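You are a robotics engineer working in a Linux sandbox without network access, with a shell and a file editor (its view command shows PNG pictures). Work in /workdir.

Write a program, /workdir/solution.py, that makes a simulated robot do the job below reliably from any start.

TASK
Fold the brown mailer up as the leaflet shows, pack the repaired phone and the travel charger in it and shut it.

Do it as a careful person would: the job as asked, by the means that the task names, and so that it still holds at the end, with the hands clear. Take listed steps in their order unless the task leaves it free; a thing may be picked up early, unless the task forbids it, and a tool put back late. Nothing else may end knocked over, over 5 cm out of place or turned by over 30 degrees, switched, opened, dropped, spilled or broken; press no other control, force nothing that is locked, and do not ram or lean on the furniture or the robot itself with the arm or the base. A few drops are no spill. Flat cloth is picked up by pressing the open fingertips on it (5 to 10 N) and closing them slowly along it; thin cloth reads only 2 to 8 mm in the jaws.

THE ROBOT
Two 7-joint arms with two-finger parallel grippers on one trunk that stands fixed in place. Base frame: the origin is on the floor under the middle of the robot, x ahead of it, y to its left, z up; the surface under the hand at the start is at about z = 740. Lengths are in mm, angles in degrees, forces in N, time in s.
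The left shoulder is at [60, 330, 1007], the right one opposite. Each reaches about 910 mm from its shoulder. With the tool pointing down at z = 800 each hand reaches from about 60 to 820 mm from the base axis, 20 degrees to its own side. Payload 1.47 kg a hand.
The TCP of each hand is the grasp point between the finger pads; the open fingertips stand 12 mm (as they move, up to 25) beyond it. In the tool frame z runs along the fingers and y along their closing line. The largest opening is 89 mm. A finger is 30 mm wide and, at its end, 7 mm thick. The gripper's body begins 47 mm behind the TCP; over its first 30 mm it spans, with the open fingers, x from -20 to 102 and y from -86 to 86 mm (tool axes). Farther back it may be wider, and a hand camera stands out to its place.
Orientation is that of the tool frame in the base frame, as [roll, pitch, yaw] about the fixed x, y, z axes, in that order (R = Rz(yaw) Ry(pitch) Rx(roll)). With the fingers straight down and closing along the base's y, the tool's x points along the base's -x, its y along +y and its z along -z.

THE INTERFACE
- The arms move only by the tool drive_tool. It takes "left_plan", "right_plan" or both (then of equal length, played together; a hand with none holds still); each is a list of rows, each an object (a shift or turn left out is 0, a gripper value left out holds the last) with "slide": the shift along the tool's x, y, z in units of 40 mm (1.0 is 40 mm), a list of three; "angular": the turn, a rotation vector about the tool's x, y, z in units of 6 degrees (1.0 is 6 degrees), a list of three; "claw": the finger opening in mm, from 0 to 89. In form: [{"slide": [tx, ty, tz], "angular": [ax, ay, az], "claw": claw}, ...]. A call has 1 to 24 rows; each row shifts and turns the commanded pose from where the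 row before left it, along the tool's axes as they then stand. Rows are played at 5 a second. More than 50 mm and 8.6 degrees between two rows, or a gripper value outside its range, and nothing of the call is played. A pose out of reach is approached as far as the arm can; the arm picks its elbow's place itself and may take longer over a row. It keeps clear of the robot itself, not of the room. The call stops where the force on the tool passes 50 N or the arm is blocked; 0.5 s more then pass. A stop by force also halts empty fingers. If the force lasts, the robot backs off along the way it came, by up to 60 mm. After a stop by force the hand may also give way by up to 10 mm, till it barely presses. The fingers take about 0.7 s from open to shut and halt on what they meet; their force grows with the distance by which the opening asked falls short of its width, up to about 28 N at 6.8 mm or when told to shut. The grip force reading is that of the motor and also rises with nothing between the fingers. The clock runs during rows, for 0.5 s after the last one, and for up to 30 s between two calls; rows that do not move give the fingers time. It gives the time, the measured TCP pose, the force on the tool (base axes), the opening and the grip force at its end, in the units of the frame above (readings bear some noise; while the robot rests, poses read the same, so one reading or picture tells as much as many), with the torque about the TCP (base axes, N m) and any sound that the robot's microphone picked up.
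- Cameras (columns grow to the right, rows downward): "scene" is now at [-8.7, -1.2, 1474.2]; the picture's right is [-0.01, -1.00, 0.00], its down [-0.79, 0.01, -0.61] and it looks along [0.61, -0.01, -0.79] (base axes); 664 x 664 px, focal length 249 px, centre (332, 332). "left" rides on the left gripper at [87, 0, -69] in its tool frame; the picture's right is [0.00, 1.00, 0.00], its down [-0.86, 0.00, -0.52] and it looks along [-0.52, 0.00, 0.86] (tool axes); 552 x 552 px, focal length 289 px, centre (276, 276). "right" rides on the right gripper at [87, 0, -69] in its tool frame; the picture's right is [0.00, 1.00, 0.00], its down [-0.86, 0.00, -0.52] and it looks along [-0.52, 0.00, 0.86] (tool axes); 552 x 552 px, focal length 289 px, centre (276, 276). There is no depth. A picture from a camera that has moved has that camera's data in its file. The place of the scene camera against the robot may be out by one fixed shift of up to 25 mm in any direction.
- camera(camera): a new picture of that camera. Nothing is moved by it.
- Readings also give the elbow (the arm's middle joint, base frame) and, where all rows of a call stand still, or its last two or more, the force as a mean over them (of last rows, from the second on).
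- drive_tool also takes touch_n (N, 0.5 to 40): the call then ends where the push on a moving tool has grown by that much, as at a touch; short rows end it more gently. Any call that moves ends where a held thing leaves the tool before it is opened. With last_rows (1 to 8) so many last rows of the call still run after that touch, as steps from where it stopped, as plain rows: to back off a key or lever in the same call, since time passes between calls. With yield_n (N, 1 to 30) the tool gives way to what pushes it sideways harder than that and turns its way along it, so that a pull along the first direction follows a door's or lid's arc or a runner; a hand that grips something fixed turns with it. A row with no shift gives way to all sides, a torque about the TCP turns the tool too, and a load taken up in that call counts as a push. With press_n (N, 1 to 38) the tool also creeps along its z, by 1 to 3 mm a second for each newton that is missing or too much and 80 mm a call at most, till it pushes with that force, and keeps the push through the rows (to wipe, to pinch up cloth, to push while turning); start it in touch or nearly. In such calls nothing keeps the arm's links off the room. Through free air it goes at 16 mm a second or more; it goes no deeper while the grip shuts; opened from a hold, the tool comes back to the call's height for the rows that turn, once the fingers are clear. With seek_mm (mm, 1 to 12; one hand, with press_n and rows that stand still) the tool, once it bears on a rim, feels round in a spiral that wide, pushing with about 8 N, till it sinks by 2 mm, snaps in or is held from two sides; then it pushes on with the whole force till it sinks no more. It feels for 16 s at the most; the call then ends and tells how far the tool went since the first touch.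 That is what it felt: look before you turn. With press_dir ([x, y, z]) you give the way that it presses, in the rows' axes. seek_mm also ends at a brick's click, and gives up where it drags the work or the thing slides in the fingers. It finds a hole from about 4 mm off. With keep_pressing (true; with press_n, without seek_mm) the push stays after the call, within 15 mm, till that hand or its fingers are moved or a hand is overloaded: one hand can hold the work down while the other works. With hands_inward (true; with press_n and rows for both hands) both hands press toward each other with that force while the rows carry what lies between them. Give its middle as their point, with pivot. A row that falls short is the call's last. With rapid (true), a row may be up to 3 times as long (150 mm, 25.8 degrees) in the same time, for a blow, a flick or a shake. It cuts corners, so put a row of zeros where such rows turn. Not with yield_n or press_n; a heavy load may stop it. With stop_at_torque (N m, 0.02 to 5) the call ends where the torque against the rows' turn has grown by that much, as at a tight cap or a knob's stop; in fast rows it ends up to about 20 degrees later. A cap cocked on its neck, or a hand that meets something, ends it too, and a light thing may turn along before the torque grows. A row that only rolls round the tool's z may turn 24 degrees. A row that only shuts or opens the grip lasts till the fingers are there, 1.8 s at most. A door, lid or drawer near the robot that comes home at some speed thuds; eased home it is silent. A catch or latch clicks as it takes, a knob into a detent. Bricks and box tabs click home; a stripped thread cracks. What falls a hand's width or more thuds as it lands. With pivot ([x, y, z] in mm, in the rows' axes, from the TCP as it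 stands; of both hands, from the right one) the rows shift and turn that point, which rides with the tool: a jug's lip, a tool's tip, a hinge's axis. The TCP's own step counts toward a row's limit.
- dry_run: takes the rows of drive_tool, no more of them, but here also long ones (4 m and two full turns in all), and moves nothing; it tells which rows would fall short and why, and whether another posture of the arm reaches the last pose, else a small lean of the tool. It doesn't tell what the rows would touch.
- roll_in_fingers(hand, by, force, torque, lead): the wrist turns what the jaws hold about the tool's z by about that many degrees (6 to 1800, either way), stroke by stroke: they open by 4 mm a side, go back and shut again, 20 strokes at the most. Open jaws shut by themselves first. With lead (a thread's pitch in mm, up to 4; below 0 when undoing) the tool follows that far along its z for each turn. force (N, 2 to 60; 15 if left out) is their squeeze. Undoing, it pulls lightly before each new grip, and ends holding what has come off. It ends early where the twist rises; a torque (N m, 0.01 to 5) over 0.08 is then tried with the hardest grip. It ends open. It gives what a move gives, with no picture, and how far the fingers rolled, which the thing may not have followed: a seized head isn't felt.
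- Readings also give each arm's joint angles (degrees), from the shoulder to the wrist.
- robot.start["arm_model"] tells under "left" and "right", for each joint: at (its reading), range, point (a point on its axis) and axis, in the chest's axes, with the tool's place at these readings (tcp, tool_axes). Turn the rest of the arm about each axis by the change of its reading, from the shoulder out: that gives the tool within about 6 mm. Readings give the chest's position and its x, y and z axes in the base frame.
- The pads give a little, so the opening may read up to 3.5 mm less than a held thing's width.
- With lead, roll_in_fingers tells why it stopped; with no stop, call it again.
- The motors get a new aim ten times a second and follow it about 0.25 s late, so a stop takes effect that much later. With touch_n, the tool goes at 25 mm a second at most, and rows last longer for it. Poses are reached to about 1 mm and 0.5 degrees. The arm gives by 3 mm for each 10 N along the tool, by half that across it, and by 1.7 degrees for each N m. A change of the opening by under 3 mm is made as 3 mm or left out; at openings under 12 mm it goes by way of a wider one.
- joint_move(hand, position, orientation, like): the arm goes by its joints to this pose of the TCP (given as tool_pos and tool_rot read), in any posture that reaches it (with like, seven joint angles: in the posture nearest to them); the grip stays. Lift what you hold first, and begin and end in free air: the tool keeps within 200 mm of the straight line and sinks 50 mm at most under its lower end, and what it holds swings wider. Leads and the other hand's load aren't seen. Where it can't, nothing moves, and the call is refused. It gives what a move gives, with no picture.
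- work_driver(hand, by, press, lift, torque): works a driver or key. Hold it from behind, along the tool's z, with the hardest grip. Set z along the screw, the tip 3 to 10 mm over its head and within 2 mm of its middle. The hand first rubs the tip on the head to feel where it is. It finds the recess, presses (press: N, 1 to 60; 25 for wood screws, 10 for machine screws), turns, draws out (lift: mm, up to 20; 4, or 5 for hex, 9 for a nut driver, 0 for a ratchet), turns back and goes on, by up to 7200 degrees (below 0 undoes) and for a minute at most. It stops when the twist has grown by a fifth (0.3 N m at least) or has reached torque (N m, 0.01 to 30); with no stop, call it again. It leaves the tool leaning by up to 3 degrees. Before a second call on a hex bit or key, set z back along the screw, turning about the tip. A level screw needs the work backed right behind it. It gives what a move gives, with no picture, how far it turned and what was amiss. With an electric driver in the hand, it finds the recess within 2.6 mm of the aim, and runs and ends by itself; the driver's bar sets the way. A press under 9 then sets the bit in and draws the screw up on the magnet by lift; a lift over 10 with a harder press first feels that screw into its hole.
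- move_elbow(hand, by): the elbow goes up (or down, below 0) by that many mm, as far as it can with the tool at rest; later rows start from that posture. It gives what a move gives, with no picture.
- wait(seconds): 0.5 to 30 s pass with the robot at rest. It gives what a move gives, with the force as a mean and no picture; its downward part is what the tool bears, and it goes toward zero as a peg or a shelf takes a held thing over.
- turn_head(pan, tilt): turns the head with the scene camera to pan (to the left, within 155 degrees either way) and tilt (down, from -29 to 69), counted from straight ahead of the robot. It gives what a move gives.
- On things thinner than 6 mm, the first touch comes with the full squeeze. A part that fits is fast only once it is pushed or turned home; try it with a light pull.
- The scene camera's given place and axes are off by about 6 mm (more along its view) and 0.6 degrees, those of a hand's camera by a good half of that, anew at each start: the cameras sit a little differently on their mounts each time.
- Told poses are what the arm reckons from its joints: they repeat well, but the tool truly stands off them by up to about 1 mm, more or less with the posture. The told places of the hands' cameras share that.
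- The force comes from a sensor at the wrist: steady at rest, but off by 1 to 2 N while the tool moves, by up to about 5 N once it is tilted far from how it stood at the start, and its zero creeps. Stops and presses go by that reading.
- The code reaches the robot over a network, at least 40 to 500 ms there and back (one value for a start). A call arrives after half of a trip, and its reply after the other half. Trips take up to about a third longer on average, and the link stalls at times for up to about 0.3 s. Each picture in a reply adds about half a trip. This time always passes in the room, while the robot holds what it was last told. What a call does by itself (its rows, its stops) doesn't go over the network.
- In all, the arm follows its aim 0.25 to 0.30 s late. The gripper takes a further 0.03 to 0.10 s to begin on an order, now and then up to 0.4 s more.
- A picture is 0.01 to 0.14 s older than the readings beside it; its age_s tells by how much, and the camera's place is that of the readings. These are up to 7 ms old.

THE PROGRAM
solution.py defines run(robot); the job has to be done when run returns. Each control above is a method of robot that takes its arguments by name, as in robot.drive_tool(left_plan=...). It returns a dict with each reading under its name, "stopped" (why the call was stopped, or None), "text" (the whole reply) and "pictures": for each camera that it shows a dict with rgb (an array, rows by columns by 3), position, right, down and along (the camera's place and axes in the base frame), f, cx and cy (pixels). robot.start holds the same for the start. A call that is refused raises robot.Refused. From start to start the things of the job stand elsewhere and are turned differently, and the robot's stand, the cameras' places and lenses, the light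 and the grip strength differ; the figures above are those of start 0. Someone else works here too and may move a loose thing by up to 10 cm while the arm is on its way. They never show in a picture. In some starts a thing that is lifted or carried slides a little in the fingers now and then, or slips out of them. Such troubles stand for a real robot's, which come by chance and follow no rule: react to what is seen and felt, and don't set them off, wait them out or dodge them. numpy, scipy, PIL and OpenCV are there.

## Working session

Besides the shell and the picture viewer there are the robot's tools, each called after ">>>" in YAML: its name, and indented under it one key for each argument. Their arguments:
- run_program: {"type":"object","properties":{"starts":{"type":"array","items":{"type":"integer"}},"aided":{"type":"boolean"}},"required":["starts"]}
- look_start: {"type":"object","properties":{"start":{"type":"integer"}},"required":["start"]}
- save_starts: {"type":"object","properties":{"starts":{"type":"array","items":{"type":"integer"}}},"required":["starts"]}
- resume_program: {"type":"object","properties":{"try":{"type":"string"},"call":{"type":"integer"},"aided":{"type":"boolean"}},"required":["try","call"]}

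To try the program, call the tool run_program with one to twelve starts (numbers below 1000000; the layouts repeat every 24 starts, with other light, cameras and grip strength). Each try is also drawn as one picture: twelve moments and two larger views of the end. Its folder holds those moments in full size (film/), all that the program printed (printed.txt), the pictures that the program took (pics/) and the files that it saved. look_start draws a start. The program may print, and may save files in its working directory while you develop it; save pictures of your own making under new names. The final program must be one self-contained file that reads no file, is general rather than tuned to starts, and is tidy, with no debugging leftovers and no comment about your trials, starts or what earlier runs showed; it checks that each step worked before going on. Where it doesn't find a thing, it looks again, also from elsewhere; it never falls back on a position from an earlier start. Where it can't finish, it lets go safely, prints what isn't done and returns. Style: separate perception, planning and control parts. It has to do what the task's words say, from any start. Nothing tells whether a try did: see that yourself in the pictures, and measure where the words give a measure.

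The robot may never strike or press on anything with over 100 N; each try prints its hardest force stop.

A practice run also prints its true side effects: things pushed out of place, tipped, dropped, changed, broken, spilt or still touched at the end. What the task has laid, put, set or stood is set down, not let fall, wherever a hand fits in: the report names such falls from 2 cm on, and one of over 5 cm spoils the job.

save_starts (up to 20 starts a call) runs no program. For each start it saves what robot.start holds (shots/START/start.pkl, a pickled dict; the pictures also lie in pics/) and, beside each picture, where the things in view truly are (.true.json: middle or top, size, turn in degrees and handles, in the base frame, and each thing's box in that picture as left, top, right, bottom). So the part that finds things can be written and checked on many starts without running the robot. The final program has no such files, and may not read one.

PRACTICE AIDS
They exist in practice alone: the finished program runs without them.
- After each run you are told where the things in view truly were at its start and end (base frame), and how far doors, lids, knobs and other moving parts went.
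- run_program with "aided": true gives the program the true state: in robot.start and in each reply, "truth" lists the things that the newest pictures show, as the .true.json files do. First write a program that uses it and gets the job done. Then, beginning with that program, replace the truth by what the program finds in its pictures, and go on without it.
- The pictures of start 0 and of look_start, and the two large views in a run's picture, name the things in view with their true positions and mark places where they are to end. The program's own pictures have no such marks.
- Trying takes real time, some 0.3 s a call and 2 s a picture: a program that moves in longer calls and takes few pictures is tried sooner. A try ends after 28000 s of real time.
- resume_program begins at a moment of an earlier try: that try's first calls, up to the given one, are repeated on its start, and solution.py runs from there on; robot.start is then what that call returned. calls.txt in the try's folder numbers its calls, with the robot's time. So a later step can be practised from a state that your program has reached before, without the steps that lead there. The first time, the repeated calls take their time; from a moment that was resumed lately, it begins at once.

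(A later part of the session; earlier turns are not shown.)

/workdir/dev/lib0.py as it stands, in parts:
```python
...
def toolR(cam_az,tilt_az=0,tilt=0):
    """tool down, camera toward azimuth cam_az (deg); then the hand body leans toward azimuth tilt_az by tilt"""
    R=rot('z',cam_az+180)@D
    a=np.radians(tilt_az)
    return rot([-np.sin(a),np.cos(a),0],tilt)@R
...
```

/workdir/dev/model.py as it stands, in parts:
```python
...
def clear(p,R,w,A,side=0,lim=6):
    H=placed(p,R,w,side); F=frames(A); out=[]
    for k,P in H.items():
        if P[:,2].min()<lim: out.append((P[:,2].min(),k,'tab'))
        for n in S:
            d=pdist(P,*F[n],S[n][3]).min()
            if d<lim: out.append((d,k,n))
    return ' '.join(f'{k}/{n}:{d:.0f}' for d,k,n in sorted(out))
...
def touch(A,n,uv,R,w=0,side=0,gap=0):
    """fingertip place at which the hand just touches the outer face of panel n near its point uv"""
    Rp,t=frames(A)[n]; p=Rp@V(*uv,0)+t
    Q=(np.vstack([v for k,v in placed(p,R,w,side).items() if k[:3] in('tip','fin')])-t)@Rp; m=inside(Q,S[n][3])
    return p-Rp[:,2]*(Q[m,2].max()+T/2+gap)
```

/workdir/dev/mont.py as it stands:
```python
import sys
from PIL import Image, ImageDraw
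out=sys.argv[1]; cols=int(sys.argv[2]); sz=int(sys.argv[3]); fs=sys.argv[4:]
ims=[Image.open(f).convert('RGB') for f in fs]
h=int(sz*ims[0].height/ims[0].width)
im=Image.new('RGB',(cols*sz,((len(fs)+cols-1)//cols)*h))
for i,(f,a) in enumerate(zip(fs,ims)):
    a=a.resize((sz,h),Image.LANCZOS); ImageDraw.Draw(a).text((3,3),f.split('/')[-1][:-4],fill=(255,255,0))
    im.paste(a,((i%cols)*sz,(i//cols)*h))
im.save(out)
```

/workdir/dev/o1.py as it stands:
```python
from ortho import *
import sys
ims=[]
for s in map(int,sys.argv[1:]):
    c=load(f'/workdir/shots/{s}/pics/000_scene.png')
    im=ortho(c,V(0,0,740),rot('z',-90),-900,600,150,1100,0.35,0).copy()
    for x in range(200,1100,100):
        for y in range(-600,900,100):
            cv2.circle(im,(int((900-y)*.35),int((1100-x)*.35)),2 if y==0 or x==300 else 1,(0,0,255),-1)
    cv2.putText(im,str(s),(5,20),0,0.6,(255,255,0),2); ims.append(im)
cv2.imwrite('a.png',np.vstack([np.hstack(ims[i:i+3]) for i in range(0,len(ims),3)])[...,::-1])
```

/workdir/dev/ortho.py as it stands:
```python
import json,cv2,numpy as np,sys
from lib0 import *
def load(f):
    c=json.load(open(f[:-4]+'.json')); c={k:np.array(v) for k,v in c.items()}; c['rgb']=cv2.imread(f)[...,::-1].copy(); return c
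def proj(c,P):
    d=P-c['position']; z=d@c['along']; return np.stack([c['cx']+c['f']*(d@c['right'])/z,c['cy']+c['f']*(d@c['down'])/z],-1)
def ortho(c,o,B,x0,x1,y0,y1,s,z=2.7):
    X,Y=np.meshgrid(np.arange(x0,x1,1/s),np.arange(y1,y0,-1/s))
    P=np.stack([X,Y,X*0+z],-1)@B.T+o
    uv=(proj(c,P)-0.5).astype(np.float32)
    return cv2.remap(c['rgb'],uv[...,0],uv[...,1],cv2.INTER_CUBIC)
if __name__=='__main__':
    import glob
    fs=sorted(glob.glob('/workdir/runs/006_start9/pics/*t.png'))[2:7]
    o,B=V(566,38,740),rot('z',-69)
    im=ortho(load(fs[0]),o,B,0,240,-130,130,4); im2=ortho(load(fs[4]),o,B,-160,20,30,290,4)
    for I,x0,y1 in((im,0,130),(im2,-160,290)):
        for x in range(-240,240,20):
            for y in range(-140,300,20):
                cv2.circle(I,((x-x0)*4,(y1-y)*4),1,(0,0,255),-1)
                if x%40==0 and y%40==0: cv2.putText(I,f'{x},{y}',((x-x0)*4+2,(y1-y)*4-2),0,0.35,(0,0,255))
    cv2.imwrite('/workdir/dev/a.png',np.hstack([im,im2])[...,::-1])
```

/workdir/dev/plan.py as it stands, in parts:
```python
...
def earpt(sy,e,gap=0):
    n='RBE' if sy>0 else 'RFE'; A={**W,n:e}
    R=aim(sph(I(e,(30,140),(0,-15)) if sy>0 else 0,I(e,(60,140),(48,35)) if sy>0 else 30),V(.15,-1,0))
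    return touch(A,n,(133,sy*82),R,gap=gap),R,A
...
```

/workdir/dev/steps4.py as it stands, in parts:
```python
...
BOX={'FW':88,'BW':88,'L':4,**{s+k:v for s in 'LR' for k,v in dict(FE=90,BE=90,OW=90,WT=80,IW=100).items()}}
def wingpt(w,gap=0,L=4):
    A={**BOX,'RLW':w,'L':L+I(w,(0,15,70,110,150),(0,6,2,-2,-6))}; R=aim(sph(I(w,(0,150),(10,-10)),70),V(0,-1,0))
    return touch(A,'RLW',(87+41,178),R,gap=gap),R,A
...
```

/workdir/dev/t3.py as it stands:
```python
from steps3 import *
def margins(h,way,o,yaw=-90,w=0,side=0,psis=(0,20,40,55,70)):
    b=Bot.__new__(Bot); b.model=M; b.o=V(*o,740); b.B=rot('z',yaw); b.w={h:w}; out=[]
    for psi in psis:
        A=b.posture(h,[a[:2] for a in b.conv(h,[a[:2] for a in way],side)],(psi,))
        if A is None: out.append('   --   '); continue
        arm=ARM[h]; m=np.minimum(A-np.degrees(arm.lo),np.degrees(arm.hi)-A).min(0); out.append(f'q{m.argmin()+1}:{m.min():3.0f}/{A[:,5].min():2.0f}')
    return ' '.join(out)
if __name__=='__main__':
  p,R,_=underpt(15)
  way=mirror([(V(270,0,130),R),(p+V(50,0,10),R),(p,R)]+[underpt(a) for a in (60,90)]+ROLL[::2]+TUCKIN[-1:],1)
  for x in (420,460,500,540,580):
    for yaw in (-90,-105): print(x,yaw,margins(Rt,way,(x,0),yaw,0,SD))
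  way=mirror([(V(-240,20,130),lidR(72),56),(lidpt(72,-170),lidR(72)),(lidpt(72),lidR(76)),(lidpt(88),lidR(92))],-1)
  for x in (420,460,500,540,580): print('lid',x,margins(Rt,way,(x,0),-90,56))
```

```bash
cd /workdir/dev; python mont.py a.png 6 260 $(for s in $(seq 0 23); do echo ../shots/$s/pics/000_left.png; done); python o1.py $(seq 0 11) ; cp a.png b.png; python mont.py a.png 6 260 $(for s in $(seq 0 23); do echo ../shots/$s/pics/000_left.png; done); grep -a "a1[2-4]" ../runs/038_start9/printed.txt | cut -c1-150
```

```text
[8] a120 r[ 65.9 -40.   48.5] F[-1.1 -3.4  1. ]   FW=118
[9] a130 r[ 65.9 -32.1  43.8] F[-0.3 -3.9  0.3]   FW=128
[10] a140 r[ 66.1 -25.   39.2] F[-0.9 -5.7  2.8]   FW=137 RFE=-3 LFE=-3
[11] a145 r[ 66.3 -22.5  36.5] F[ 0.  -7.7  4.4]   FW=140 RFE=-10 LFE=-10
```

View /workdir/dev/a.png

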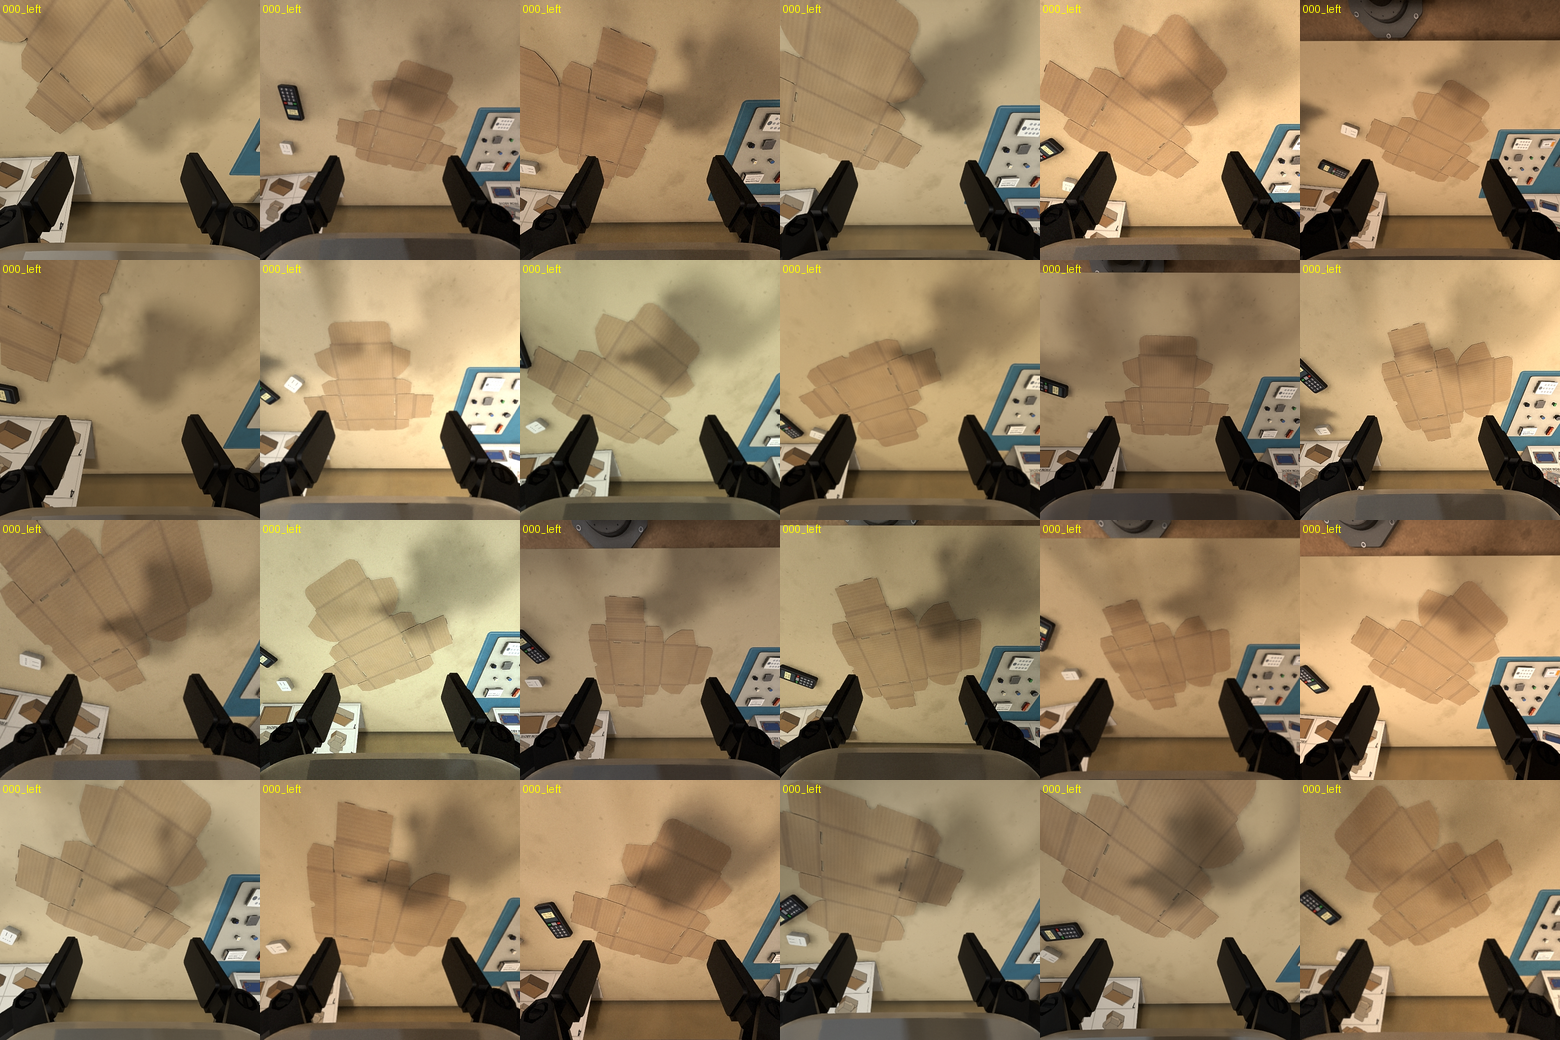

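View /workdir/dev/b.png

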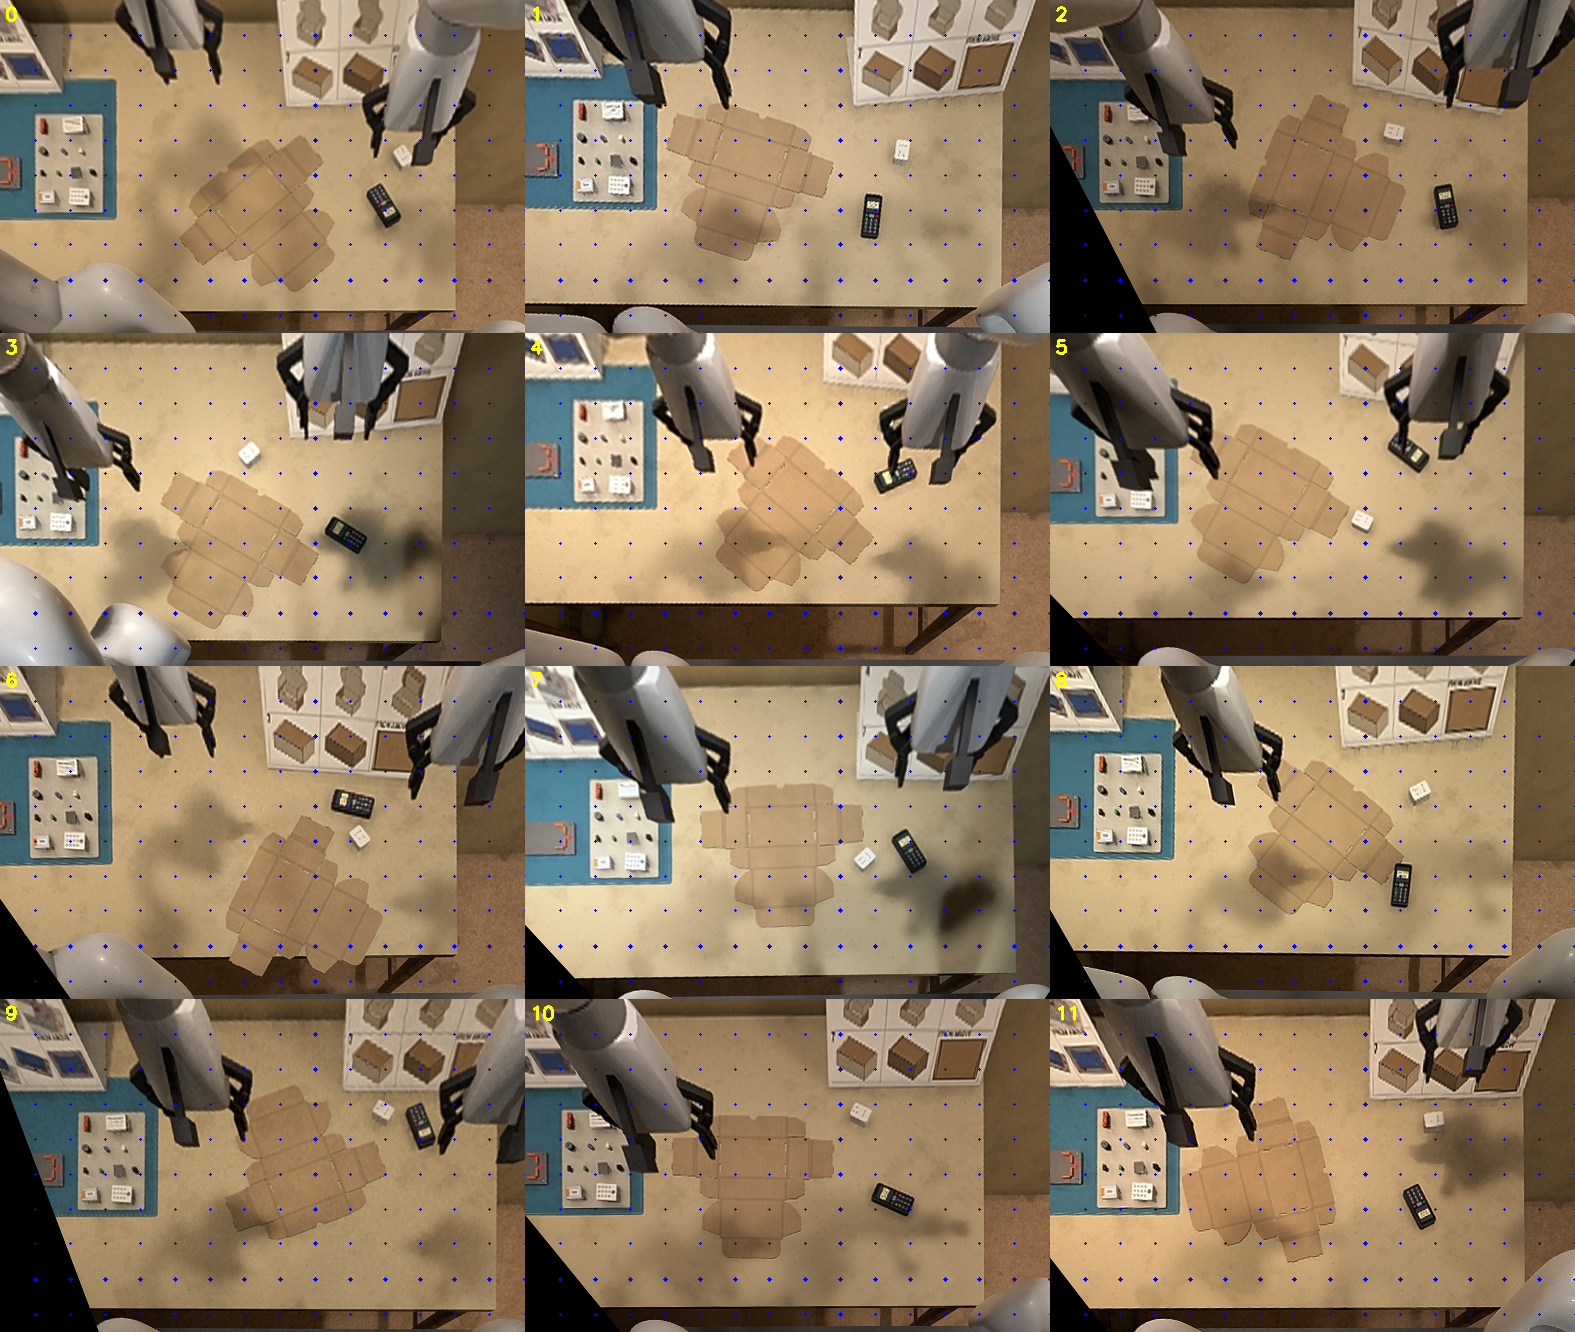

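```bash
cd /workdir; grep -a -H "dragged" runs/0[0-2]*/printed.txt | cut -c1-190 | head -14; cd dev; cat > t4.py <<'E'
from steps4 import *
from t3 import margins
A={**BOX,'BW':89,'FW':90,'RLW':92,'LLW':92,'L':-43,'TF':84}
for name,x,w in (('phone',-22,49),('charger',59,52)):
  for y in (0,-3):
   for z in (7,11):
    for ww in (w,w+7):
        print(name,y,z,ww,clear(V(x,y,z),toolR(0),ww,A,0,8))
print(margins(Rt,[(V(250,-100,100),toolR(0)),(V(-22,0,100),toolR(0)),(V(-22,0,7),toolR(0))],(450,0),-90,49))
print(margins(Rt,[(V(250,-100,100),toolR(180)),(V(-22,0,100),toolR(180)),(V(-22,0,7),toolR(180))],(450,0),-90,49))
import json
print([t for t in json.load(open('../shots/9/pics/000_scene.true.json')) if 'mailer' not in t['name'] or 'inside' in t['name']])
E
python t4.py
```

```text
runs/022_start9/printed.txt:[6] dragged box[-14.  59.] -74.0  
runs/023_start9/printed.txt:[7] dragged l[-2.8 21.1  1.6] F[-0.6  2.5  4.9] box[-9. 36.] 12  
runs/025_start9/printed.txt:[8] dragged l[-3.4 26.   0.5] F[-2.6  5.6 17.1] box[-1. 25.] 11  
runs/027_start9/printed.txt:[10] dragged l[-196.4    6.7    2.5] F[-4.3  4.6 12.3] r[193.3   8.5   2.6] F[ 0.3  6.2 13.4] box[ 0. 28.] 5  
phone 0 7 49 lnk+/FW:4 lnk-/L:4 tip+/B:4 tip-/B:4 lnk-/BW:4 tip+/tab:7 tip-/tab:7
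phone 0 7 56 lnk+/FW:2 lnk-/L:3 lnk-/BW:3 tip+/B:4 tip-/B:4 tip+/tab:7 tip-/tab:7
phone 0 11 49 lnk+/FW:7 lnk-/L:7 lnk-/BW:7
phone 0 11 56 lnk+/FW:5 lnk-/L:5 lnk-/BW:5
phone -3 7 49 lnk+/FW:2 tip+/B:4 tip-/B:4 lnk-/L:6 lnk-/BW:7 tip+/tab:7 tip-/tab:7
phone -3 7 56 lnk+/FW:-0 tip+/B:4 tip-/B:4 lnk-/L:5 lnk-/BW:5 tip+/tab:7 tip-/tab:7
phone -3 11 49 lnk+/FW:5
phone -3 11 56 lnk+/FW:2 lnk-/L:7 lnk-/BW:7
charger 0 7 52 body/RLW:1 lnk+/FW:3 lnk-/L:4 lnk-/BW:4 tip+/B:4 tip-/B:4 tip+/tab:7 tip-/tab:7
charger 0 7 59 body/RLW:0 lnk+/FW:1 lnk-/L:2 lnk-/BW:2 tip+/B:4 tip-/B:4 tip+/tab:7 tip-/tab:7
charger 0 11 52 body/RLW:2 lnk+/FW:6 lnk-/L:6 lnk-/BW:6
charger 0 11 59 body/RLW:1 lnk+/FW:4 lnk-/L:4 lnk-/BW:4
charger -3 7 52 lnk+/FW:1 body/RLW:3 tip+/B:4 tip-/B:4 lnk-/L:6 lnk-/BW:6 tip+/tab:7 tip-/tab:7
charger -3 7 59 lnk+/FW:-1 body/RLW:3 lnk-/L:4 lnk-/BW:4 tip+/B:4 tip-/B:4 tip+/tab:7 tip-/tab:7
charger -3 11 52 lnk+/FW:4 body/RLW:4
charger -3 11 59 lnk+/FW:2 body/RLW:4 lnk-/L:7 lnk-/BW:7
q4: 22/37 q7: 22/42 q7:  9/53 q7:  3/64    --   
q4: 22/37 q4: 23/42 q4: 25/53 q4: 26/64 q4: 28/75Traceback (most recent call last):
  File "/workdir/dev/t4.py", line 12, in <module>
    print([t for t in json.load(open('../shots/9/pics/000_scene.true.json')) if 'mailer' not in t['name'] or 'inside' in t['name']])
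                                                                                                ~^^^^^^^^
TypeError: string indices must be integers, not 'str'
```

```bash
cd /workdir/dev; cat > t4.py <<'E'
from steps4 import *
from t3 import margins
for bw in (84,):
  for az,ln,cx in ((-15,35,.15),(-28,35,.15),(-28,35,-.15),(-35,32,0),(-30,42,0)):
    print('--',az,ln,cx); way=[]
    for e in (0,70,110,135,153):
        A={'FW':84,'BW':bw,'RBE':e}
        R=aim(sph(I(e,(30,130),(0,az)),I(e,(60,140),(48,ln))),V(I(e,(30,130),(.15,cx)),-1,0))
        p=touch(A,'RBE',(133,82),R); way.append((p,R))
        print(e,p,' '.join(c for c in clear(p,R,0,A,0,12).split() if not(c[:3] in('tip','fin') and 'RBE' in c)))
    print(margins(Rt,way,(435,0)))
print('front')
for e in (0,70,110,135,153):
    A={'FW':84,'BW':84,'RBE':88,'RFE':e}; p,R,_=earpt(-1,e); print(e,p,' '.join(c for c in clear(p,R,0,A,0,12).split() if not(c[:3] in('tip','fin') and 'RFE' in c)))
print('wing')
for w in (140,152,160,165):
    p,R,A=wingpt(w); print(w,p,clear(p,R,0,A,0,10))
E
python t4.py; grep -a "e14\|rest" ../runs/038_start9/printed.txt | cut -c1-150
```

```text
-- -15 35 0.15
0 [133.   78.9  24.6] lnk+/RLW:10
70 [118.1  27.3  30.1] 
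110 [92.1 20.  30.8] pod/RLW:12
135 [78.5 22.2 30.6] pod/RLW:8
153 [68.3 28.1 30. ] pod/RLW:-0 cam/RFE:12
q4: 40/25 q7: 37/ 8    --       --    q7: 14/25
-- -28 35 0.15
0 [133.   78.9  24.6] lnk+/RLW:10
70 [118.7  27.5  30. ] 
110 [91.3 20.3 30.8] 
135 [77.9 22.7 30.5] cam/RFE:9
153 [67.9 28.8 29.9] cam/RFE:5
q4: 38/17 q4: 39/-1 q7: 21/-19    --    q7: 14/22
-- -28 35 -0.15
0 [133.   78.9  24.6] lnk+/RLW:10
70 [119.3  27.7  30. ] 
110 [89.6 20.9 30.7] 
135 [77.  23.6 30.4] 
153 [67.9 28.8 29.9] 
q4: 38/17 q4: 39/-1 q7: 18/-19    --    q7: 14/22
-- -35 32 0
0 [133.   78.9  24.6] lnk+/RLW:10
70 [119.3  27.7  30. ] 
110 [90.4 20.6 30.8] 
135 [77.6 23.1 30.5] 
153 [68.  28.7 29.9] cam/RFE:11
q4: 38/10 q4: 38/-8 q7: 21/-26    --    q7: 14/21
-- -30 42 0
0 [133.   78.9  24.6] lnk+/RLW:10
70 [119.1  27.7  30. ] 
110 [89.6 20.9 30.7] cam/RFE:12
135 [76.7 23.9 30.4] cam/RFE:7
153 [67.5 29.5 29.8] cam/RFE:2 cam/FW:8
q4: 37/22 q4: 39/ 6    --       --    q7: 14/20
front
0 [133.  -77.4  24.8] 
70 [120.5 -28.2  30. ] 
110 [ 91.7 -20.2  30.8] tip-/RBE:10
135 [ 78.7 -21.9  30.6] 
153 [ 68.8 -27.1  30.1] 
wing
140 [ 63.7  25.8 124.6] tip+/RLW:-0 tip-/RLW:1 fin+/RLW:7 fin-/RLW:9
152 [ 57.3  31.4 124.9] tip+/RLW:0 tip-/RLW:1 fin+/RLW:6 fin-/RLW:7
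160 [ 53.5  35.  124.6] tip+/RLW:0 tip-/RLW:0 fin+/RLW:5 fin-/RLW:6
165 [ 51.3  37.7 124.4] tip+/RLW:0 tip-/RLW:0 fin+/RLW:4 fin-/RLW:5 tip-/L:9 tip+/L:9
[13] rest l[-45.1  13.7   2.4] F[ 0.6  0.8 24.1] r[ 66.1 -99.9 110.8] F[-0.3 -0.4 -0.3]   FW=69 RFE=-1 LFE=-1
[33] e140 r[81.1 25.1 31.4] F[10.9  0.  -0.1] box[-3.8  5.1] 3 tilt1 BW=87 LOW=1
[34] e148 r[71.7 26.2 29.6] F[ 0.8 -1.1  0.5] box[-4.8  6.2] 4  BW=76 L=4
[36] rest box[-4.8  6.2] 4  
[38] e140 r[ 76.  -22.5  30.3] F[1.1 0.3 0.7] box[-4.8  6.2] 4  FW=75 RFE=148
[39] e148 r[ 71.9 -24.6  30. ] F[0.6 0.4 0.7] box[-4.8  6.2] 4  FW=73 RFE=154
[41] rest box[-3.8  6.1] 4  FW=72 RFE=91
[63] e140 l[-75.7  22.9  30.4] F[-1.7 -0.   0.2]   BW=79 LBE=136
[64] e148 l[-70.8  25.   29.8] F[-0.4 -0.2  0.3]   BW=76 LBE=141
[66] rest   BW=74 LBE=84
[68] e140 l[-76.  -23.3  30.5] F[-0.8  1.1  1.2] box[-1.   0.1] 0  FW=81 LFE=137
[69] e148 l[-71.8 -25.4  30.1] F[-0.8  0.8  0.3] box[-1.   0.1] 0  FW=79 LFE=144
[71] rest box[-1.   0.1] 0  FW=77 LFE=85
```

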